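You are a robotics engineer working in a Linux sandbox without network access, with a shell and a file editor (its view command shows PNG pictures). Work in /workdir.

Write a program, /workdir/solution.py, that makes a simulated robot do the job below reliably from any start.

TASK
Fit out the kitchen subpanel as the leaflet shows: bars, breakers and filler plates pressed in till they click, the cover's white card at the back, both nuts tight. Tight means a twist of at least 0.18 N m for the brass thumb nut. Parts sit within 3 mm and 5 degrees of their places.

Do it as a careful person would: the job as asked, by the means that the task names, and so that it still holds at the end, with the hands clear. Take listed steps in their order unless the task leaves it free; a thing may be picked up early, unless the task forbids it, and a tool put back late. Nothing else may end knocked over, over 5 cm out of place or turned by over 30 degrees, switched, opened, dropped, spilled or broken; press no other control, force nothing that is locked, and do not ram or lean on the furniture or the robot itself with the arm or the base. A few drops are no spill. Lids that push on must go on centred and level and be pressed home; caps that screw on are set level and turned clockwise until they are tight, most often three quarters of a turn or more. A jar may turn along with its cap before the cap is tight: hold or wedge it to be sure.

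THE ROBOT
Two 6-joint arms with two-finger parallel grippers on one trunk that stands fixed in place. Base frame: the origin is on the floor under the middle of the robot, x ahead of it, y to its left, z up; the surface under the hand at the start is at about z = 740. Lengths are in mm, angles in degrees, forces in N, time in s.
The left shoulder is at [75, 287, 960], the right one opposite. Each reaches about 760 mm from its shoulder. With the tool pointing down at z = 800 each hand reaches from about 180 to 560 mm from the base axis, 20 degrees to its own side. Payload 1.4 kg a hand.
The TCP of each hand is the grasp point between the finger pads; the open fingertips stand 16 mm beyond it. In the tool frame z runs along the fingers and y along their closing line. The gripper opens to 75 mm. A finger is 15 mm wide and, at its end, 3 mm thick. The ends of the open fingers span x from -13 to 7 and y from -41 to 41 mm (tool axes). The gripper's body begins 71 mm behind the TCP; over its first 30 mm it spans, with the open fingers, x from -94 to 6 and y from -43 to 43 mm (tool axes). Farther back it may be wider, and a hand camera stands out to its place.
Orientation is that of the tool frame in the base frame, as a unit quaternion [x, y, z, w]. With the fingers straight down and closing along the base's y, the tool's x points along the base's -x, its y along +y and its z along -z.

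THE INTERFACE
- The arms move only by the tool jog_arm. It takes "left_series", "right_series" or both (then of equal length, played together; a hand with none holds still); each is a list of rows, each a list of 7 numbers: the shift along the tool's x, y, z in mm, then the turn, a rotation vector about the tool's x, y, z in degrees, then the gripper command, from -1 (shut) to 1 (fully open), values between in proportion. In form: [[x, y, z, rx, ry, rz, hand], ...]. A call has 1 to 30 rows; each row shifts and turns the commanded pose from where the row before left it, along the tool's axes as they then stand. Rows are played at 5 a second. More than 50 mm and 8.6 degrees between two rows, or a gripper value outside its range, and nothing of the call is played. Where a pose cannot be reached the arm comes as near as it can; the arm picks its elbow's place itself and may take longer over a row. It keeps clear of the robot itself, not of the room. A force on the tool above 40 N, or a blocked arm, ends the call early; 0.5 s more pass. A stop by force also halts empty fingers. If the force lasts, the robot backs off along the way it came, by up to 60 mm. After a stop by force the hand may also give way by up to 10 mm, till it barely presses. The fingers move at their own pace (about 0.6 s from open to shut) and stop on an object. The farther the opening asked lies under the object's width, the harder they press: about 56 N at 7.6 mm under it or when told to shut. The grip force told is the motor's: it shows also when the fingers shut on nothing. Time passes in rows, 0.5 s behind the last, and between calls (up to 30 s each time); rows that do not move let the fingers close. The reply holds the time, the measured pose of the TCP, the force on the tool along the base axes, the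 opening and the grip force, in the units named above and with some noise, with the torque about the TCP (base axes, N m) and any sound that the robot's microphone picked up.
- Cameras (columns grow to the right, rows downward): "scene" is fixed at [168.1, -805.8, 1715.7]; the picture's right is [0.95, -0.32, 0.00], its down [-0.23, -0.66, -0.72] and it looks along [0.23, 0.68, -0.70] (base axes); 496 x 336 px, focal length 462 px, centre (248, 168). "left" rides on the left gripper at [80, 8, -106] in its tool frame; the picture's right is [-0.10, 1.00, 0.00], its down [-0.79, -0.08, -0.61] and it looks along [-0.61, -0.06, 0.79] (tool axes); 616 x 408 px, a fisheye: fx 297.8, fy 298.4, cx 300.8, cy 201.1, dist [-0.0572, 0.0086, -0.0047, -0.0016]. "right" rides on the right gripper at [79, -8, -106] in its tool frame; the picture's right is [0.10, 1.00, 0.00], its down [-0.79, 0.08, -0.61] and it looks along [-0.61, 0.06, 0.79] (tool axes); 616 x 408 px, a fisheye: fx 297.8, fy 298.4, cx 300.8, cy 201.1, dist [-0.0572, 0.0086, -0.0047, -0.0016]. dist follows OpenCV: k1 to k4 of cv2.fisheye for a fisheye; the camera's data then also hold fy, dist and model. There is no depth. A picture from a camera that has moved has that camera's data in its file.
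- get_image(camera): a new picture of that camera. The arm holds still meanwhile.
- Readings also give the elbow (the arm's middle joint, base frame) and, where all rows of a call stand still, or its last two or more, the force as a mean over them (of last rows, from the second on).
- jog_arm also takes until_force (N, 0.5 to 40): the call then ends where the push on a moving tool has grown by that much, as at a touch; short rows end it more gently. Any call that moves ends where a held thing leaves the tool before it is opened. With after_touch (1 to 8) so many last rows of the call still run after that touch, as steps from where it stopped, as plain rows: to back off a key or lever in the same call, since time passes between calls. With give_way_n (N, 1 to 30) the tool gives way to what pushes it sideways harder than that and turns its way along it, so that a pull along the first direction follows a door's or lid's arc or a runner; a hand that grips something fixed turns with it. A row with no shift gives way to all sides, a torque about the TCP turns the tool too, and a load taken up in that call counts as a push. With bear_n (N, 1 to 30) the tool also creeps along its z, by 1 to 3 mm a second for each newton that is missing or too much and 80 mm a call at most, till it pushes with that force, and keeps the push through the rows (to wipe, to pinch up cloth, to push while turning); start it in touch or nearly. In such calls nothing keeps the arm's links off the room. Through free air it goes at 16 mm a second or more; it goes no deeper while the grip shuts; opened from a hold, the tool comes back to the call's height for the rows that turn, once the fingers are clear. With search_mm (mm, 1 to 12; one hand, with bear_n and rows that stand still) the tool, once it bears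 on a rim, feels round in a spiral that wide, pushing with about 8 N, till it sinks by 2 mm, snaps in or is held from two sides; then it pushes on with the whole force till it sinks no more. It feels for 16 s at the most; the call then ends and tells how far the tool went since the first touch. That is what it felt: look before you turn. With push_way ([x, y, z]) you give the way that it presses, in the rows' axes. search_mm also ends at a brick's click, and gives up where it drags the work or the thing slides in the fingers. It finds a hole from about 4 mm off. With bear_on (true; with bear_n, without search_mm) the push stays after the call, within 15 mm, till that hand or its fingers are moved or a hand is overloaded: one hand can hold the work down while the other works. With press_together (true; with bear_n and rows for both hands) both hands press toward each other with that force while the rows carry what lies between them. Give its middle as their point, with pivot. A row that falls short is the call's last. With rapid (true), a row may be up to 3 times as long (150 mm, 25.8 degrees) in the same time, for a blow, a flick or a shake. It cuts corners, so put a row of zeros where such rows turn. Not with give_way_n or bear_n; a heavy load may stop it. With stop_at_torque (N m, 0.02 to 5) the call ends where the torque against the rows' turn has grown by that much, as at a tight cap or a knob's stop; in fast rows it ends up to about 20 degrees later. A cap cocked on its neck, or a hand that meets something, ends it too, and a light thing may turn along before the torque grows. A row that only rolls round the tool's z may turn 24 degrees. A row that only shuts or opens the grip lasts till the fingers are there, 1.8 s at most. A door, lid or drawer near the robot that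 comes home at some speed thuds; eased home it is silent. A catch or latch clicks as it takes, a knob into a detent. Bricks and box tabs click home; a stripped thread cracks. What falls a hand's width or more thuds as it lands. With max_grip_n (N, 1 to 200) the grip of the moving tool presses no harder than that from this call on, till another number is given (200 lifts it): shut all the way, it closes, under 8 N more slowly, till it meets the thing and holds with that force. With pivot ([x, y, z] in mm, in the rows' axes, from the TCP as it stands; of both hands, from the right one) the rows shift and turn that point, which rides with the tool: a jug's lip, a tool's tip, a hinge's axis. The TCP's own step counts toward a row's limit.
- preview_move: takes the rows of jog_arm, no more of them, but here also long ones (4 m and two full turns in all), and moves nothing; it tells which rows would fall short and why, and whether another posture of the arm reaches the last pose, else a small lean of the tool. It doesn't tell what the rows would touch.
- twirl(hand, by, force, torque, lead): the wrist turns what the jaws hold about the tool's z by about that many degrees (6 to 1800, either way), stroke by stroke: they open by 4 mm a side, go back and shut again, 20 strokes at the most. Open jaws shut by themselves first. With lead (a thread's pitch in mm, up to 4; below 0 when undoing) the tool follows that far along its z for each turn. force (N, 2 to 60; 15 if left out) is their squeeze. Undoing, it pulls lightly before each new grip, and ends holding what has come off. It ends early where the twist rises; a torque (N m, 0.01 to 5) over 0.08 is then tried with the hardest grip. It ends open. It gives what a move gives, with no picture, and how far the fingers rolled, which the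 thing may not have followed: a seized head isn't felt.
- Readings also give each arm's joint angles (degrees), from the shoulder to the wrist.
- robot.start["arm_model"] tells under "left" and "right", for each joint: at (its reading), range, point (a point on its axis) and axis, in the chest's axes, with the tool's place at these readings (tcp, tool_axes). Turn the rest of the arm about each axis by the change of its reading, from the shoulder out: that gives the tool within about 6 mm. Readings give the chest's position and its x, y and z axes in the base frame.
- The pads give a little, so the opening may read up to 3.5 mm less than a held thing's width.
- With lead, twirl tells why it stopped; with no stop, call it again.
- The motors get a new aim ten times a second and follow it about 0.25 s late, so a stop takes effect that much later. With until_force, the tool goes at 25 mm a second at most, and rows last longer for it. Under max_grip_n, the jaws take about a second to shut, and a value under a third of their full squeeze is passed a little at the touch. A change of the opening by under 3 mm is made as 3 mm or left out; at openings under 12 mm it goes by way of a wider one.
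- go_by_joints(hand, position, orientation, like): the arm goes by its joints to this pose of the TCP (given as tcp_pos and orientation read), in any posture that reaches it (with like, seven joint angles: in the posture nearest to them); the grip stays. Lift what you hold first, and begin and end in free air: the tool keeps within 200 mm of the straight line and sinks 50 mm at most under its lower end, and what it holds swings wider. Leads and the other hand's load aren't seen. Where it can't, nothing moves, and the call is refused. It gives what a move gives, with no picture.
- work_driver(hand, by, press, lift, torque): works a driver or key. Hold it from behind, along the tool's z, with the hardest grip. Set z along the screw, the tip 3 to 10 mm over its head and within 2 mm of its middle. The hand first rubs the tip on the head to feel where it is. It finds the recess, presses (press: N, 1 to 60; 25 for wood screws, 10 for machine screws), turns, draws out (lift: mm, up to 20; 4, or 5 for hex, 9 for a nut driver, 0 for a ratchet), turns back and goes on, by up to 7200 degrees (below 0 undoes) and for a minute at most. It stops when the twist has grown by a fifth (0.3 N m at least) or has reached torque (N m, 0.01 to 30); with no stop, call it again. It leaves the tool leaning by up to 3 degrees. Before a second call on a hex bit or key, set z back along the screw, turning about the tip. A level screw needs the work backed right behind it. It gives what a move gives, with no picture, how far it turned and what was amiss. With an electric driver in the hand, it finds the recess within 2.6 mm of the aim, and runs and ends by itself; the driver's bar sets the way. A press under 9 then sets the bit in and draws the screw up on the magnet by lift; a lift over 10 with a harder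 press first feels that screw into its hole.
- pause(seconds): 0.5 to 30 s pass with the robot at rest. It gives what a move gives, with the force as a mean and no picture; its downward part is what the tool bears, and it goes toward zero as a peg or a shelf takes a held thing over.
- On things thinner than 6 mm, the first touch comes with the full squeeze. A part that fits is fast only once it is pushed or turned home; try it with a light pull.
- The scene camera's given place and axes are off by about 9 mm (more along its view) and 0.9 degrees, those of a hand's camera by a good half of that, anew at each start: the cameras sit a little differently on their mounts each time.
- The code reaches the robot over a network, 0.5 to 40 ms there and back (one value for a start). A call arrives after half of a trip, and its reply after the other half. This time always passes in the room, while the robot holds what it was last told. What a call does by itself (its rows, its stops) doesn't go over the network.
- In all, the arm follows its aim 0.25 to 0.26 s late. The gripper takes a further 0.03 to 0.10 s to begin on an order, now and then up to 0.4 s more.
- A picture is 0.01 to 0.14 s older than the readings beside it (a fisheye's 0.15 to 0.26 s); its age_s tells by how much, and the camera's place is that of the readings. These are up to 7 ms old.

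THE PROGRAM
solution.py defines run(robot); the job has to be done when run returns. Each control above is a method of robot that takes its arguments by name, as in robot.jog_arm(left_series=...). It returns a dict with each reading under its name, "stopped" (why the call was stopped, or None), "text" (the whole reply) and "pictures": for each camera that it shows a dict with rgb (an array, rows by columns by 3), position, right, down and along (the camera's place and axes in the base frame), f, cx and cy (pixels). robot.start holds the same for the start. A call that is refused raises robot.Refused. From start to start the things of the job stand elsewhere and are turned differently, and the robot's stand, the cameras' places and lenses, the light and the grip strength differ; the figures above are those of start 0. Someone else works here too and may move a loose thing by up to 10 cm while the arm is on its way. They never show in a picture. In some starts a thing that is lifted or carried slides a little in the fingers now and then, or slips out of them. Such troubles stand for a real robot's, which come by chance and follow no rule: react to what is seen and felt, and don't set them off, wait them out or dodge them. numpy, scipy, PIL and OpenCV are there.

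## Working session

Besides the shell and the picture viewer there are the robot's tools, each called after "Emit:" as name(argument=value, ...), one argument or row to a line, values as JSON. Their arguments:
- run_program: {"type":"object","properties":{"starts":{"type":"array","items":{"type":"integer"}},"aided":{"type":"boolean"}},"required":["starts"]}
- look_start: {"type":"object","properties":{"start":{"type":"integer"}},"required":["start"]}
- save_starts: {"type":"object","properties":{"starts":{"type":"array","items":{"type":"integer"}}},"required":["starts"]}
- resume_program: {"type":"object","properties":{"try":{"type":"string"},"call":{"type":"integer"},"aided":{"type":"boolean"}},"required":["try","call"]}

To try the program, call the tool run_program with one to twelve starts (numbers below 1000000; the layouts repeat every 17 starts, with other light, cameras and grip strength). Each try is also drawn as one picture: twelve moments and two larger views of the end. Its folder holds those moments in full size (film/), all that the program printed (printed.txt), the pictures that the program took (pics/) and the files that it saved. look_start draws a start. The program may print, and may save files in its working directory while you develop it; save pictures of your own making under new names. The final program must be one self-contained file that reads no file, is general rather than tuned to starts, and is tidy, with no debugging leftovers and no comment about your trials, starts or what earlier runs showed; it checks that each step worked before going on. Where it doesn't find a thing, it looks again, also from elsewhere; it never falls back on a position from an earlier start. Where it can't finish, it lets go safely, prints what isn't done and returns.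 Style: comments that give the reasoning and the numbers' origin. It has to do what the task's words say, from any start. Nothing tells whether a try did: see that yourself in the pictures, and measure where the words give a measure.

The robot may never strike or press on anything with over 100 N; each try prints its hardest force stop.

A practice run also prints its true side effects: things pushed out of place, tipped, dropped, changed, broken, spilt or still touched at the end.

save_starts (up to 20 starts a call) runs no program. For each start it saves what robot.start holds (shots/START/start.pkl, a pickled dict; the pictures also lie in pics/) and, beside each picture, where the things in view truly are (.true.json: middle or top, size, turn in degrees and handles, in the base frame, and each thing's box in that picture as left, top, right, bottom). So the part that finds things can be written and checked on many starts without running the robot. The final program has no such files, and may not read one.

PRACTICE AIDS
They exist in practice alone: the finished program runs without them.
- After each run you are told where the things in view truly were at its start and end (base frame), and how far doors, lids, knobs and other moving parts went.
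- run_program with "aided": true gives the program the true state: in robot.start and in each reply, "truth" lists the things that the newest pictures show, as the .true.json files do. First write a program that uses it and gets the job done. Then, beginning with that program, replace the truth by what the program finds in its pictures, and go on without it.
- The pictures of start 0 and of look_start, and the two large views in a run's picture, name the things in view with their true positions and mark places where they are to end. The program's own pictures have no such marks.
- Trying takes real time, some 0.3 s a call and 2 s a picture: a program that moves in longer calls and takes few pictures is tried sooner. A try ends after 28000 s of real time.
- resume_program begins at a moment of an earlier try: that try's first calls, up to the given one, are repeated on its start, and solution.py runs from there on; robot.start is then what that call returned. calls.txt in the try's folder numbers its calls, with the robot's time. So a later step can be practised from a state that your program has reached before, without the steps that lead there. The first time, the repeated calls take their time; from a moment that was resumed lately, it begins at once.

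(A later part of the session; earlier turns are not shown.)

```bash
cd /workdir; sed -n 1196,1520p solution.py
```

```text
class Kind:
    """A sort of thing: its solids, the colours that give it away, the turns onto its other stable faces,
    the turns round its z that leave it the same, and trim that is seen but that fingers don't feel."""

    def __init__(self, solids, keys, tips=(), sameness=(0,), trim=()):
        self.shape, self.keys, self.sameness = Shape([*solids, *trim]), keys, turn(Z, sameness)
        self.core = Shape(solids) if trim else self.shape
        self.rests = np.array([shift(z=-carry(tip, self.shape.corners)[:, Z].min()) @ tip
                               for tip in (np.eye(4), *tips)])
        self.all_rests = (self.rests[:, None] @ self.sameness).reshape(-1, 4, 4)
        self.large = self.shape.radius > 100
        self.round = len(sameness) > 2  # its outline hardly changes as it tips, so each way up has to be tried
        # Large things lie flat on the bench; small ones may lean on the carrier or on each other.
        self.slack = spread([20, 20, 0.5], [0.1, 0.1, 8]) if self.large else spread(4, 9)
        turns = turn(Z, [180]) if self.large else make_pose(Rotation.create_group("O").as_matrix(), np.zeros((24, 3)))
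        self.turns = shift(*self.shape.middle) @ turns @ shift(*-self.shape.middle)

    def lean(self, poses):
        """By how many degrees poses are off the nearest way in which it can lie on flat ground."""
        return np.degrees(np.arccos(np.clip((poses[..., Z, :3] @ self.all_rests[:, Z, :3].T).max(-1), -1, 1)))

    def alike(self, poses, other):
        """Which of the poses are within a quarter of its size and 25 degrees of another."""
        apart = np.linalg.norm(carry(poses, self.shape.middle) - carry(other, self.shape.middle), axis=-1)
        traces = np.einsum("...ij,kij->...k", poses[..., :3, :3], (other @ self.sameness)[:, :3, :3])
        return (apart < self.shape.radius / 2) & (traces.max(-1) > 1 + 2 * np.cos(np.radians(25)))


BREAKERS = {"red": RED, "blue": BLUE, "green": GREEN, "yellow": YELLOW, "black": BLACK}
KINDS = {
    "enclosure": Kind(enclosure_solids(), [GREY]),
    "cover": Kind(cover_solids(), [WHITE]),
    "leaflet": Kind(leaflet_solids(), [WHITE]),
    **{f"{name} breaker": Kind(breaker_solids(colour, 2 if colour == BLACK else 1), [colour],
                               [*turn(Y, [90, -90]), *turn(X, [90, -90])]) for name, colour in BREAKERS.items()},
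    "carrier": Kind(carrier_solids(), [PLY]),
    "neutral bar": Kind(bar_solids(WHITE, STEEL, 56), [WHITE, STEEL], turn(X, [90]), (0, 180), bar_screws(56, 8)),
    "ground bar": Kind(bar_solids(GREEN, COPPER, 40), [GREEN], turn(X, [90]), (0, 180), bar_screws(40, 6)),
    "filler": Kind(filler_solids(), [WHITE], turn(Y, [90, 180]), (0, 180)),
    # Tipped by 53 degrees, a nut rests on its collar and its head.
    "nut": Kind(nut_solids(), [BRASS], turn(Y, [53, 90, 180]), np.arange(0, 360, 15)),
}
COUNTS = {"red breaker": 2, "blue breaker": 2, "filler": 2, "nut": 2}


GOOD_MATCH = 0.45  # true poses match 0.6 to 0.8 of their edges, chance ones under 0.4
Trial = collections.namedtuple("Trial", "match size belief")


class World:
    """The arms and the things, kept up to date from the pictures."""

    def __init__(self, robot):
        self.robot, self.belief = robot, Belief()
        self.arms = {side: Arm(robot, side, self.belief) for side in SIDES}
        self.things = [Thing(self.belief, name, kind)
                       for name, kind in KINDS.items() for _ in range(COUNTS.get(name, 1))]
        self.lost, self.view = set(self.things), None  # things that have to be looked for; the latest picture
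        self.mirages = []  # bodies that were taken for a part, but seem to be none
        self.enclosure, self.cover, self.carrier = (self.named(name)[0] for name in ("enclosure", "cover", "carrier"))

    @property
    def panel(self):
        """The enclosure; once the cover is on and hides it, the cover stands for both."""
        return self.enclosure.root

    def named(self, name):
        return [thing for thing in self.things if thing.name.endswith(name)]

    def known(self, but=None):
        """The things that have been seen, though some may have been moved since."""
        return [thing for thing in self.things if thing.local is not None and thing is not but]

    def found(self, but=None):
        return [thing for thing in self.known(but) if thing.root not in self.lost]

    def apart_from(self, thing):
        """The found things, without this one and what rides on it."""
        return [other for other in self.found(thing) if other.root is not thing]

    def evidence(self, thing, views):
        return [Evidence(view, self.apart_from(thing), thing.kind) for view in views]

    def fit(self, view, thing, pose, cover):
        camera = inverse(view.pose)
        others = [Body(other.shape, camera @ other.pose) for other in self.known(thing)
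                  if other.root not in self.lost or other.root is thing]
        return Fit(view, Body(thing.shape, camera @ pose), others + view.fingers(), cover + spread(0.1, 0.05))

    def take_in(self, view, things=None):
        """Correct the belief by all things that the view shows, the largest in the picture first."""
        view.arm.recall(view.read)
        fits, camera = {}, view.pose[:3, 3]
        for thing in sorted(things or self.found(), key=lambda t: np.linalg.norm(t.middle - camera) / t.shape.radius):
            self.belief.loosen(thing, spread(0.05, np.degrees(0.05 / thing.shape.radius)))  # the models' own error
            cover, distance = self.belief.doubt(thing.rows_from(view.arm)), np.linalg.norm(thing.middle - camera)
            starts = [(thing.pose, cover)]
            if thing.kind.large and np.sqrt(np.trace(cover[:3, :3])) > distance / 60:
                # With over 5 px of doubt an edge may be taken for its neighbour, so the colours have a say too.
                climbed = climb(self.evidence(thing, [view]), thing.shape, thing.pose, 2 * cover, 1200, 140, 12)
                narrow = np.linalg.inv(np.linalg.inv(cover) + np.linalg.inv(spread(4, 1.5)))
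                starts += [(climbed, cover), (climbed, narrow), (thing.pose, narrow)]
            tries = [(self.fit(view, thing, pose, doubt), pose) for pose, doubt in starts]
            fit, pose = max(tries, key=lambda pair: pair[0].match)
            fits[thing], start = fit, step_of(inverse(thing.pose) @ pose, thing.shape.middle)
            least = 0.5 if len(starts) > 1 else 0.3 if thing.parent is view.arm else 0.38  # a held part lies in shade
            if fit.size > 12 and fit.match > least and fit.surprise < 60:
                self.belief.update(thing.rows_from(view.arm), fit.information, fit.pull + fit.information @ start)
        return fits

    def take_bearings(self, view):
        """After a long move the camera may be so far off that one edge is taken for the next; all things tell it."""
        about, camera = view.pose[:3, 3], inverse(view.pose)
        bodies = {thing: Body(thing.shape, camera @ thing.pose) for thing in self.found()}
        rows = self.enclosure.twist_rows(about) - view.arm.twist_rows(about)
        if np.trace(self.belief.doubt(rows)[:3, :3]) < 1:
            return
        edges = {}
        for thing, body in bodies.items():
            if thing.root.parent is None:
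                others = [other for other in bodies.values() if other is not body]
                edges[thing] = Edges(view, body, others + view.fingers(), 120)
        edges = {thing: some for thing, some in edges.items() if len(some.trust)}
        if sum(some.trust.sum() for some in edges.values()) > 40:
            jacobian = np.vstack([some.jacobian @ np.linalg.inv(thing.twist_map(about))
                                  for thing, some in edges.items()])
            trust = np.hstack([some.trust for some in edges.values()])
            offsets, strengths, _ = zip(*[some.scan(24) for some in edges.values()])
            step = search_step(jacobian, trust, offsets[0], np.vstack(strengths), 3 * self.belief.doubt(rows))
            information = jacobian.T @ (jacobian * trust[:, None]) * 4 / trust.sum()  # as four points good to a pixel
            self.belief.update(rows, information, information @ step)

    def glance(self, arm):
        """Take a picture in; gives the fit of each thing."""
        view, held = arm.picture(), arm.held
        self.view = view
        self.take_bearings(view)
        if held:
            # Every picture shows a held part from the same side and so has the same small bias, which must not add up.
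            if held.as_gripped is not None:
                held.put(held.as_gripped, arm, held.sliding(0.9))
            if self.follow(held):
                held.as_gripped = None
        fits = self.take_in(view)
        if held and held.as_gripped is None:
            held.as_gripped = held.local
        return fits

    def look(self, arm, reach=280):
        """Glance. Of the things within reach, follow those that have shifted and note those that are gone."""
        before, fits = self.belief.snapshot(), self.glance(arm)
        resting = [fit for thing, fit in fits.items() if thing.root.parent is None]
        if sum(fit.size * (fit.match - 0.4) for fit in resting) < -2:
            # When nothing fits, the camera is at fault: the arm still swayed, or it is farther off than usual.
            self.belief.restore(before)
            arm.wait(3)
            arm.doubt_more()
            fits = self.glance(arm)
        view = self.view
        for thing in self.known():
            distance = np.linalg.norm(thing.middle - view.pose[:3, 3])
            if thing.parent is None and distance < reach + thing.shape.radius / 2:
                fit = fits.get(thing) or self.fit(view, thing, thing.pose, thing.sliding(0.5))
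                if fit.size > 20 and fit.match < 0.45 and self.follow(thing):
                    fits.update(self.take_in(view, [other for other in self.known() if other.root is thing]))
                    fit = fits[thing]
                least = 0.15 if thing is self.carrier else 0.3  # plywood on wood hardly shows
                if fit.size > 20 and fit.match < least:
                    self.lost.add(thing)
                elif fit.size > 20 and fit.match > 0.55 and not thing.kind.round:
                    self.lost.discard(thing)
        return fits

    def follow(self, thing):
        """Adopt a pose some mm away if that matches the latest picture clearly better."""
        tight, poses, lead = self.fit(self.view, thing, thing.pose, thing.sliding(0.8)), [thing.pose], 0.08
        if thing.parent is self.view.arm:  # it may have slid between the pads by the 5 mm from one edge to the next
            slides = shift([4, -4, 0, 0], 0, [0, 0, 4, -4])
            poses, lead = [thing.pose, *thing.parent.pose @ slides @ thing.local], 0.04
            if thing.kind.large and tight.match < GOOD_MATCH:
                poses += self.swivelled(thing)
        fits = [(self.fit(self.view, thing, pose, thing.sliding(1.5 if k else 4)), pose)
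                for k, pose in enumerate(poses)]
        wide, pose = max(fits, key=lambda pair: pair[0].match * (pair[0].size > tight.size / 2))
        if wide.match < max(tight.match + lead + 4 / (wide.size + 1), 0.42 + lead) or wide.size <= tight.size / 2:
            return False
        thing.correct(step_of(inverse(thing.pose) @ pose @ nudge(wide.step, thing.shape.middle), thing.shape.middle))
        self.belief.loosen(thing, thing.sliding(2))
        return True

    def swivelled(self, thing):
        """Poses that the colours suggest for a load that may have spun round its knob, and drooped."""
        knob, evidence = shift(*carry(inverse(thing.local), (0, 0, 8))), self.evidence(thing, [self.view])
        cover = thing.doubt_in(thing.pose @ knob, spread(3, [6, 6, 12]))
        return [climb(evidence, thing.shape, pose, cover, 1200, 140, 12)
                for pose in thing.pose @ knob @ turn(Z, np.arange(-60, 61, 30)) @ inverse(knob)]

    def trial(self, thing, pose, views, wide):
        """Suppose a thing to be at a pose and take in the views: how well its edges match, and the belief then."""
        before, present = self.belief.snapshot(), [(arm, arm.read) for arm in self.arms.values()]
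        thing.put(pose if thing.parent is None else inverse(thing.parent.pose) @ pose, thing.parent, wide)
        fits = [self.take_in(view, [thing])[thing] for view in views]
        for arm, read in present:
            arm.recall(read)
        after = self.belief.snapshot()
        self.belief.restore(before)
        size = sum(fit.size for fit in fits)
        return Trial(sum(fit.match * fit.size for fit in fits) / (size + 20), size, after)

    def choose(self, thing, options, views, wide):
        """Adopt the pose whose edges match best, with some regard for its colours' gain, if it matches well enough."""
        trials = [self.trial(thing, pose, views, wide) for pose, _ in options]
        most = max(gain for _, gain in options)
        upright = 0.08 if thing.local is None else 0.04  # most parts are laid out upright; a dropped one lies anyhow
        merits = [trial.match + gain / most + upright * (pose[Z, Z] > 0.95)
                  for trial, (pose, gain) in zip(trials, options)]
        best = trials[np.argmax(merits)]
        if most <= 0 or best.match < GOOD_MATCH:
            return False
        self.belief.restore(best.belief)
        self.lost.discard(thing)
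        thing.as_gripped = None
        self.settle(thing)
        return True

    def ground(self, thing):
        """The height of what lies under a thing's middle."""
        depth = cast(thing.middle, np.array([[0, 0, -1.0]]), self.apart_from(thing))[0]
        return max(thing.middle[Z] - depth[0], TABLE)

    def settle(self, thing):
        """If a loose thing seems to lie flat on what is under it, or on the carrier's board, it does so exactly."""
        doubt, rest = np.diag(self.belief.doubt(thing.twist_rows(thing.middle))) ** 0.5, thing.nearest_rest()
        lean = np.abs(thing.pose[:2, :3] @ rest[Z, :3]) / (3 * doubt[[4, 3]] + 1.3 / thing.shape.radius)
        for floor in (self.ground(thing), TABLE + BOARD) if thing.parent is None and lean.max() < 1 else ():
            if abs(floor + carry(rest, thing.shape.middle)[Z] - thing.middle[Z]) < 3 * doubt[Z] + 2:
                return thing.lay(rest, floor)

    def search_areas(self, kind):
        """Tests of whether points are where a thing may be. A small one is also sought among the others only, since
        the floor may outdo it in its colour. The leaflet's edges and print would pass for many a small one."""
        def near(bodies, points, margin):
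            return sum((np.all(np.abs(carry(inverse(body.pose), points) - body.shape.middle)
                               < body.shape.high - body.shape.middle + margin, -1) for body in bodies), 0) > 0

        def anywhere(points):
            shunned = [thing for thing in self.found() if thing.name == "leaflet"] + self.mirages
            return in_work_area(points) > near(shunned, points, 25)

        def among_others(points):
            return anywhere(points) & near([thing for thing in self.found() if thing.name != "leaflet"], points, 80)

        return [in_work_area] if kind.large else [anywhere, among_others]

    def locate(self, thing, views, floors):
        """Find a thing anywhere in these views."""
        kind, evidence = thing.kind, self.evidence(thing, views)
        if kind.large:
            floors = [TABLE + RIM * (thing is self.panel is self.cover)]
        for area in self.search_areas(kind):
            poses, tries = np.vstack([guesses(evidence, kind, key, floors, area) for key in kind.keys]), 3
            while len(poses) and tries:
                options = candidates(evidence, kind, poses)
                if kind.large and thing.local is not None:  # alike either way round, but no shove turns it so far
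                    options = [(pose if pose[:3, X] @ thing.pose[:3, X] > 0 else pose @ kind.turns[0], gain)
                               for pose, gain in options]
                near = [piece.view for piece in nearest_views(evidence, kind.shape, options[0][0], 7)]
                if self.choose(thing, options, near, kind.slack / 4):
                    return True
                apart = np.linalg.norm(carry(poses - options[0][0], kind.shape.middle), axis=1)
                poses, tries = poses[apart > kind.shape.radius], tries - 1
        return False

    def reconsider(self, thing):
        """Seen from close by, is it perhaps turned otherwise than was thought? Edges and colours must both say so."""
        kind, pose, views = thing.kind, thing.pose, [self.view]
        evidence = self.evidence(thing, views)
        kept = self.trial(thing, pose, views, thing.sliding(0.8) + spread(0.3, 0.3))
        lead = 0.05 if thing.as_gripped is None else 0.15  # what a hand has carried is known well
        if kind.round:  # its edges match about as well any way up, so what its colours gain is added
            gain = ranked(evidence, kind, [climb(evidence, kind.shape, pose, spread(1.5, 3))], 1200)[1][0]
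            options = [(rival, more / gain - 1) for rival, more in resting(evidence, kind, pose)
                       if more > gain > 0 and not kind.alike(rival, pose)]
            needed = max(kept.match + 2 * lead, GOOD_MATCH)
        else:
            gain = ranked(evidence, kind, [pose], 1200)[1][0]
            options = candidates(evidence, kind, np.array([pose, *pose @ kind.turns]))
            if thing.name.endswith("bar"):  # its screws also match when it is taken to be one farther along
                slid = [climb(evidence, kind.shape, start, spread(2, 3)) for start in pose @ shift([-11, 11])]
                options += zip(*ranked(evidence, kind, slid, 1200))
            options = [(rival, 0) for rival, more in options
                       if more > gain + abs(gain) / 10 and (kept.match < GOOD_MATCH or not kind.alike(rival, pose))]
            needed = max(kept.match + lead, GOOD_MATCH)
        rivals = [(self.trial(thing, rival, views, kind.slack / 16), bonus) for rival, bonus in options]
        best, bonus = max(rivals, key=lambda pair: pair[0].match + pair[1], default=(kept, 0))
        if best.match + bonus > needed and best.size > kept.size / 2 and best.match > 0.3:
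            self.belief.restore(best.belief)
            self.lost.discard(thing)

    def locate_first(self, views):
        """Find the enclosure while the cameras may still be 5 degrees off, so that no two views agree on its place."""
        thing, options = self.enclosure, []
        for view in views:
            evidence = self.evidence(thing, [view])
            poses = guesses(evidence, thing.kind, GREY, [TABLE])
            if len(poses):
                options.append((*candidates(evidence, thing.kind, poses)[0], view))
        if not options:
            return
        trials, doubts = [], self.belief.cover.copy()
        for pose, _, first in sorted(options, key=lambda option: -option[1])[:3]:
            views = sorted(views, key=lambda view: (view.arm is not first.arm, abs(view.angles - first.angles).sum()))
            trials.append((self.trial(thing, pose, views, 2 * thing.kind.slack), views))
        best, views = max(trials, key=lambda pair: pair[0].match)
        # Once more from the best estimates but with the first doubts, so that no early mistake lingers.
        self.belief.restore((doubts, best.belief[1]))
        flat = shift(*thing.pose[:2, 3], TABLE) @ turn(Z, heading(thing.pose[:3, X]))
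        best = self.trial(thing, flat, views, 2 * thing.kind.slack)
        if best.match > GOOD_MATCH:
            self.belief.restore(best.belief)
            self.lost.discard(thing)

    def locate_carrier(self, views):
```

```bash
cd /workdir; sed -n 1962,2290p solution.py; sed -n 2519,2580p solution.py
```

```text
    def tour(self, arm, scatter=0.0):
        views, random = [], np.random.default_rng(round(10 * scatter))
        for values in SURVEY[:: -1 if arm not in self.active else 1]:
            varied = values + scatter * random.uniform(-1, 1, 4) * (10, 30, 25, 10)
            self.travel(arm, posture(arm, *varied, height=-40 * scatter))
            views.append(arm.picture())
        return views

    def survey(self):
        """Look over the whole bench with both hands, and again from other places while anything is missing."""
        for scatter in (0, 0.7, 1):
            views = []
            for arm in self.arms.values():
                if not arm.held:
                    views += self.tour(arm, scatter)
                    if arm.mount is arm.given_mount:
                        arm.find_mount(views[-4:])
            if self.enclosure.local is None:
                self.locate_first(views)
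            for thing in self.things:
                if thing in self.lost and self.enclosure.local is not None:
                    self.find_in(thing, views)
            if not self.lost - {self.carrier, *self.named("leaflet")} and (scatter or not self.lost):
                break
        self.sought = set(self.lost)

    def find_in(self, thing, views):
        if thing is self.carrier and self.locate_carrier(views):
            return True
        floors = (0, BOARD) if thing.local is None else (0, BOARD, BOARD, RIM)  # what was dropped may lie on the panel
        return self.locate(thing, views, TABLE + np.array(floors))

    def views_of(self, point):
        """Three views of a place from about 300 mm. A loaded hand keeps its bearing, so as not to swing the load."""
        arm, views = self.nearest_arm(point), []
        out = point - arm.base[:3, 3]
        if arm.held:
            tools = [turn(Z, angle) @ inverse(arm.base) @ self.raised(arm, arm.pose) for angle in (0, 10, -10)]
            tools = [shift(z=50) @ arm.base @ tool for tool in tools]
        else:
            lean = np.clip((np.linalg.norm(out[:2]) - 480) / 7, 0, 30)
            tools = turn(Z, heading(out)) @ turn(Y, -lean) @ turn(Z, [-60, 0, 60]) @ DOWN
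            tools = shift(*point[:2], TABLE) @ tools @ shift(40, 0, -180)
        for tool in tools:
            self.travel(arm, tool)
            self.look(arm, 400)
            views.append(self.view)
        return views

    def nearest_arm(self, point):
        return min(self.arms.values(), key=lambda arm: (not arm.held, np.linalg.norm(point - arm.base[:3, 3])))

    def recover(self):
        """Find what has newly been lost: near where it was last, else anywhere on the bench."""
        self.sought &= self.lost
        for thing in self.known():
            if thing in self.lost - self.sought:
                views = self.views_of(thing.middle)
                for other in self.known():
                    if other in self.lost:
                        self.find_in(other, views)
        if self.lost - self.sought - {self.carrier, *self.named("leaflet")}:
            self.survey()
        self.sought = set(self.lost)

    def check(self, arm, needed):
        """Look, and give up the present step if the thing that it needs has been moved."""
        self.look(arm)
        if needed in self.lost:
            if not needed.kind.large:  # it may only have been misjudged from afar
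                self.reconsider(needed)
            raise Setback(f"the {needed.name} isn't where it was")

    # ----- taking and leaving

    def descend(self, arm, tool, clear, needed=None):
        """From above down to the pose that tool gives for a height of 0. The aim is mended where all is clear."""
        for height in clear + np.array([8, 4, 0]):
            arm.line(tool(height))
            self.check(arm, needed)
            if np.linalg.norm((arm.pose - tool(height))[:2, 3]) < 3:
                break
        arm.line(tool(5))
        arm.line(tool(0))
        if arm.home_in(tool(0), 1.6, 2) > (12 if arm.held else 5):  # a part may be left a little off, or let drop
            raise Setback("the hand didn't get down")

    def take(self, thing, hop, heeded):
        """Pick the thing up. Gives False, with nothing touched, if a close look shows that it has shifted,
        or that one of the heeded things is gone, which may now be in the way."""
        arm, planned = hop.arm, thing.pose
        self.rise(arm)
        arm.set_opening(hop.opening, wait=False)
        self.travel(arm, planned @ hop.approach)
        self.belief.loosen(thing, thing.sliding(1.0))
        self.look(arm)
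        if not thing.kind.large:
            self.reconsider(thing)
            self.settle(thing)
        shifted = np.greater(gap(planned @ hop.approach, thing.pose @ hop.approach), (6, 8)).any()
        if shifted or set(heeded) & (self.lost - self.sought):
            return False
        tip = carry(thing.pose @ hop.approach, (0, 0, FINGER_TIP))
        depth, back = carry(thing.pose, thing.shape.corners)[:, Z].max() - tip[Z], -(thing.pose @ hop.approach)[:2, Z]

        def tool(height):
            # A leaning hand keeps back till the last 7 mm, lest a fingertip land on a shoulder of the part.
            return shift(*min(height, 7) * back, height) @ thing.pose @ hop.approach

        self.descend(arm, tool, depth + 6, thing)
        # Closing, the pads centre the part and lay it along them; in their own plane it stays as it was.
        step = step_of(inverse(arm.pose) @ thing.pose @ hop.grasp, (0, 0, 10)) * (1, 0, 1, 0, 1, 0)
        skew = gap(hop.grasp, hop.approach)[1]
        arm.set_opening(0, FULL_GRIP if thing.kind.large else LIGHT_GRIP)
        width = arm.opening
        if width < 4 or abs(width + 0.3 - hop.width) > 5 + skew / 5:
            self.belief.loosen(thing, thing.sliding(3))
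            arm.set_opening(hop.opening)
            raise Setback(f"the fingers closed to {width:.0f} mm on the {thing.name}, not {hop.width:.0f}")
        arm.held, arm.taken_at, thing.as_gripped = thing, (arm.pose, thing.pose), None
        thing.put(nudge(step, (0, 0, 10)) @ inverse(hop.grasp), arm, spread(skew / 6, skew / 4))
        self.belief.loosen(thing, thing.sliding(2 if thing.kind.large else 0.9))
        self.rise(arm)
        self.look(arm)
        if skew > 5 or self.fit(self.view, thing, thing.pose, thing.sliding(0.5)).match < 0.35:
            self.reconsider(thing)
            thing.as_gripped = thing.local
        return True

    def let_go(self, arm, parent=None):
        thing, arm.held = arm.held, None
        thing.hand_over(parent, spread(1, np.degrees(1.5 / thing.shape.radius)))
        if parent is None:  # it falls onto its nearest stable face, and its middle swings aside as it does
            rest = thing.nearest_rest()
            swing = 8 * np.linalg.norm(thing.pose[:2, :3] @ rest[Z, :3])
            self.belief.loosen(thing, thing.doubt_in(shift(*thing.middle), spread([swing, swing, 100], [20, 20, 0])))
            thing.lay(rest, self.ground(thing))
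            self.belief.loosen(thing, spread(0.7, np.degrees(1 / thing.shape.radius)))
        arm.set_opening(arm.opening + GAPE)

    def ride_down(self, arm):
        """A held bar stands on the edge of one end. The other rides down on the lower finger as the fingers open,
        and slides off it as the hand tips forward and backs away."""
        thing, grasp, pose = arm.held, inverse(arm.held.local), arm.held.pose
        raised, lower, slope = np.sign(pose[Z, X]), -np.sign(arm.pose[Z, Y]), np.degrees(np.arcsin(pose[Z, X]))
        end = raised * thing.shape.high[X]
        flat = shift(*carry(pose, (-end, 0, 0))) @ turn(Z, heading(pose[:3, X])) @ shift(end)
        tip = carry(grasp, (0, lower * arm.opening / 2, FINGER_TIP))
        hand = shift(*-tip) @ grasp @ shift(y=lower * (arm.opening - 50) / 2)  # as seen from the lower fingertip
        arm.held = None
        thing.hand_over(None, 0)
        thing.put(flat, None, thing.sliding(4))
        arm.set_opening(50, wait=False)
        tools = np.array([flat @ shift(*tip + (raised * back, 0, 4)) @ turn(Y, -slope - raised * tipped) @ hand
                          for back, tipped in ((0, 0), (22, 25))])
        room = Terrain(self.known(thing)).clearance(carry(tools, arm.outline()), Terrain.TIGHT)
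        arm.follow(list(shift(z=np.maximum(-room, 0)) @ tools), 10)

    def set_down(self, arm, spot):
        thing = arm.held
        self.travel(arm, spot @ inverse(thing.local))
        self.look(arm)
        self.descend(arm, lambda height: shift(z=height - 1) @ spot @ inverse(thing.local), 16)
        arm.ease()
        if thing.kind.lean(spot) > 20:
            self.ride_down(arm)
        else:
            self.let_go(arm)
        arm.line(arm.pose @ shift(z=-20))
        self.rise(arm)
        self.look(arm)
        if thing.kind.round:  # only views from several sides tell whether it has stayed that way up
            self.lost.add(thing)
        elif thing in self.lost and not thing.kind.large:
            self.reconsider(thing)
        self.settle(thing)

    def put_back(self, arm):
        """Leave the held part where it was taken. If a small one has turned in the hand, the soft arm gives way."""
        if arm.held:
            tool = arm.taken_at[1] @ inverse(arm.held.local) if arm.held.kind.large else arm.taken_at[0]
            self.travel(arm, tool)
            arm.line(shift(z=25) @ tool)
            arm.follow([shift(z=-2) @ tool], 6, may_stop=True)
            arm.ease()
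            self.lost.add(arm.held)
            self.let_go(arm)
            self.rise(arm)

    # ----- carrying on after setbacks

    def note(self, setback):
        print(f"Setback: {setback}")
        for arm in self.arms.values():
            if arm.held and arm.opening < 4:
                self.lost.add(arm.held)
                self.insist(self.let_go, arm, tries=1)

    def insist(self, action, *arguments, tries=3):
        for _ in range(tries):
            try:
                return action(*arguments)
            except (Setback, np.linalg.LinAlgError) as setback:
                self.note(setback)

    def persist(self, step, patience):
        """Repeat a step till it tells that it is done, or till it has met so many setbacks; then empty the hands."""
        failures = collections.Counter()
        for _ in range(30):
            try:
                if self.panel in self.lost or not any(arm.held for arm in self.arms.values()):
                    self.recover()
                if self.panel in self.lost:
                    self.sought.discard(self.panel)
                    patience -= 3
                    raise Setback("the panel isn't found")
                if step(failures):
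                    return True
            except (Setback, np.linalg.LinAlgError) as setback:
                self.note(setback)
                patience -= 1
                if patience < 0:
                    break
        for arm in self.arms.values():
            self.insist(self.put_back, arm)
        return False


# ---------------------------------------------------------------------------------------------
# The job
# ---------------------------------------------------------------------------------------------

# A part's place in the enclosure's frame, and heights over it (mm): where the part is clear of its
# neighbours, where it is 4 mm clear of its own pins, stab or studs, and where it rests once it has found them.
Seat = collections.namedtuple("Seat", "name pose clear hover rests clicks")
COVER_TOP = RIM + 2.5
# The slots as the leaflet shows them; the double breaker takes 1 and 2.
BREAKER_SLOTS = {1.5: "black", 3: "red", 4: "red", 5: "yellow", 7: "blue", 8: "green", 9: "blue"}
FILLER_SLOTS = (6, 10)
NUT_RESTS = 5.5  # height at which a nut meets its stud's thread, whose pitch is 1 mm
STROKE_STEP = 7.5  # degrees by which a nut is turned in one row; the limit is 8.6


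def leaflet_steps(way):
    """The seats, step by step; way (1 or -1) is the direction in which the row of breakers grows."""
    def slot(number, height):
        return shift((number - 5.5) * SLOT_PITCH, 0, height)

    return [
        [Seat(name, shift(0, y, 4), 26, 12, 1.3, True) for name, y in (("neutral bar", 66), ("ground bar", -66))],
        [Seat(BREAKER_SLOTS[number] + " breaker", slot(number, 8.5), 72, 13, 1.3, True)
         for number in sorted(BREAKER_SLOTS)[::way]],
        [Seat("cover", shift(z=RIM), 34, 20, 0, False)],
        [Seat("nut", shift(*k * STUD, COVER_TOP), 31, 17, NUT_RESTS, False) for k in (-1, 1)],
        [Seat("filler", slot(number, COVER_TOP - 7), 32, 18, 1.3, True) for number in FILLER_SLOTS],
    ]


class Fitter(Handler):
    def offset(self, thing, place):
        """How far a part's foot is at most to the side of its place in the enclosure, and how high it is over it."""
        foot = np.vstack([thing.shape.middle, thing.shape.corners[thing.shape.corners[:, Z] < 0.5]])
        off = carry(inverse(self.enclosure.pose) @ thing.pose, foot) - carry(place, foot)
        return np.linalg.norm(off[1:, :2], axis=1).max(), off[0, Z]

    def over(self, arm, place, height, aside=0):
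        """The tool's pose that holds the part so high over its place."""
        return self.enclosure.pose @ shift(aside, 0, height) @ place @ inverse(arm.held.local)

    def line_up(self, arm, place, hover):
        """Come down in stairs, correcting at each: friction lets a small move land true only while the arm sinks."""
        for slack in np.linspace(1.3, 2.4, 12):  # the parts' lead-ins take 2 mm
            height = self.offset(arm.held, place)[1]
            if height < hover + 1:
                height = hover + 22
                arm.line(self.over(arm, place, height))
            height = np.clip(height - 4, hover - 1, hover + 9)
            arm.line(self.over(arm, place, height))
            self.check(arm, self.panel)
            aside, height = self.offset(arm.held, place)
            if aside > 14:
                raise Setback(f"the {arm.held.name} has caught on something, or slid in the fingers")
            # What goes over a stud has next to no lead-in, so it mustn't drift on the last stretch.
            if aside < slack and (height < hover + 2.5 or arm.held.name not in ("cover", "nut")):
                return

    def insert(self, arm, seat, place):
        """Set the held part on its seat. A light push lets its lead-in find the way; only then comes the firm one."""
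        thing, hover = arm.held, seat.hover
        # Breakers stand 1.4 mm apart. One comes down 4 mm from its neighbour; between two, it is lined up over them.
        apart = [other.local[X, 3] - place[X, 3] for other in self.named("breaker") if other.parent is self.enclosure]
        sides = [np.sign(x) for x in apart if abs(x) < 30 and seat.name.endswith("breaker")]
        aside, hover = -4 * sum(sides), 62 if len(sides) == 2 else seat.hover
        planned = thing.local
        self.travel(arm, self.over(arm, place, seat.clear, aside))
        self.check(arm, self.panel)
        if gap(planned, thing.local)[1] > 10:
            raise Setback(f"the {thing.name} has turned in the fingers")
        if seat.name == "nut":  # being round, it would swivel in a light grip as it touches down
            arm.set_opening(0, FULL_GRIP)
        arm.line(self.over(arm, place, seat.clear, aside))
        self.check(arm, self.panel)
        if aside:
            arm.home_in(self.over(arm, place, seat.clear - 4, aside), 2.5, 1)
            arm.line(self.over(arm, place, hover + 12, aside))
            self.check(arm, self.panel)
        arm.clicked = False
        # What is seen may be a millimetre off, so further tries aim a little to each side. A nut is so small that
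        # along the line of sight it may be three.
        sight = turn(Z, heading((thing.middle - self.view.pose[:3, 3]) @ self.enclosure.pose[:3, :3]))
        aims = [(0, 0), (0, 0), (1.5, 0), (-1.5, 0), (0, 1.3), (0, -1.3), (3, 0), (-3, 0)]
        for x, y in aims if seat.name == "nut" else aims[:-2]:
            aim = shift(*carry(sight, (x, y, 0))) @ place
            self.line_up(arm, aim, hover)
            arm.follow([self.over(arm, aim, seat.rests - 10)], 5)  # 10 mm too deep makes a push of about 4 N
            self.belief.loosen(self.panel, self.panel.sliding(0.3))
            self.check(arm, self.panel)
            aside, height = self.offset(thing, place)
            arm.ease()
            if seat.clicks and aside < 4:
                self.push_home(arm, seat, place, len(sides) == 2)
            if not arm.held or (arm.clicked if seat.clicks else aside < 4 and height < seat.rests + 4):
                return self.leave_seated(arm, thing, seat, place)
            arm.line(shift(z=hover + 18 - height) @ arm.pose)
        return False

    def push_home(self, arm, seat, place, between_two):
        """Clips take up to 25 N. A part that is two degrees aslant doesn't click, so the last push rocks it.
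        One that hangs on its lead-in is first rocked gently, since a firm push would drive it down with a jolt."""

    def shut_in(self, thing):
        """Whether the panel, once its cover is on, would keep both hands from a loose thing close behind it."""
        if thing in self.lost or np.abs(carry(inverse(self.enclosure.pose), thing.middle)[:2]).max() > 300:
            return False
        router = Router(self, thing, collections.Counter())
        router.terrain = Terrain([Body(self.cover.shape, self.enclosure.pose @ shift(z=RIM + 5))])
        return np.isinf(router.costs_at(thing.pose, router.margins, 15)).all()

    def fetch(self, thing, failures):
        """One step toward bringing out a thing that would be shut in; tells whether that is done."""
        if thing.parent is None and not self.shut_in(thing):
            return True
        hop = Router(self, thing, failures).hop_into_the_open()
        if hop is None:
            raise Setback(f"no way to fetch the {thing.name}")
        self.advance(thing, hop, None, failures)
        return False

    def leaves_gap(self, seat):
        """Whether a breaker here would have an empty slot between it and the others on its side of slot 6."""
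        x, divide = seat.pose[X, 3], SLOT_PITCH / 2
        apart = [abs(other.local[X, 3] - x) for other in self.named("breaker")
                 if other.parent is self.enclosure and (other.local[X, 3] < divide) == (x < divide)]
        return seat.name.endswith("breaker") and min(apart, default=0) > 30

    def fill(self, seats, later):
        """Do one step of the leaflet; gives the seats that are left empty. Within it the order is free, so a hemmed-in
        part may wait. But there is little room for fingers between two breakers, so a gap is a last resort."""
        tries = dict.fromkeys(range(len(seats)), 0)
        while open_seats := [k for k in tries if tries[k] < 3]:
            k = min(open_seats, key=lambda k: tries[k] + 1.5 * self.leaves_gap(seats[k]))
            if tries[k] or len(tries) == len(seats):
                self.persist(functools.partial(self.draw_near, [seats[k] for k in tries] + later), 1)
            tries[k] += 1
            if self.persist(functools.partial(self.install, seats[k]), 1 + 2 * tries[k]):
                del tries[k]
        return [seats[k] for k in tries]

    def work(self):
        """Gives the seats that are left empty."""
        self.insist(self.survey)
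        if self.lost & {self.enclosure, self.cover}:
            return sum(leaflet_steps(1), [])
        for thing in self.named("nut") + self.named("filler"):
            self.persist(functools.partial(self.fetch, thing), 3)
        outward = self.enclosure.middle - self.nearest_arm(self.enclosure.middle).base[:3, 3]
        steps = leaflet_steps(1 if outward[:2] @ self.enclosure.pose[:2, X] > 0 else -1)
        while steps:
            steps[0] = self.fill(steps[0], sum(steps[1:], []))
            if steps[0]:
                break
            steps.pop(0)
        return sum(steps, [])


def run(robot):
    fitter = Fitter(robot)
    missing = fitter.work()
    for arm in fitter.arms.values():
        fitter.insist(fitter.park, arm)
    print("Not done: " + ", ".join(seat.name for seat in missing) if missing else "The subpanel is fitted out.")
```

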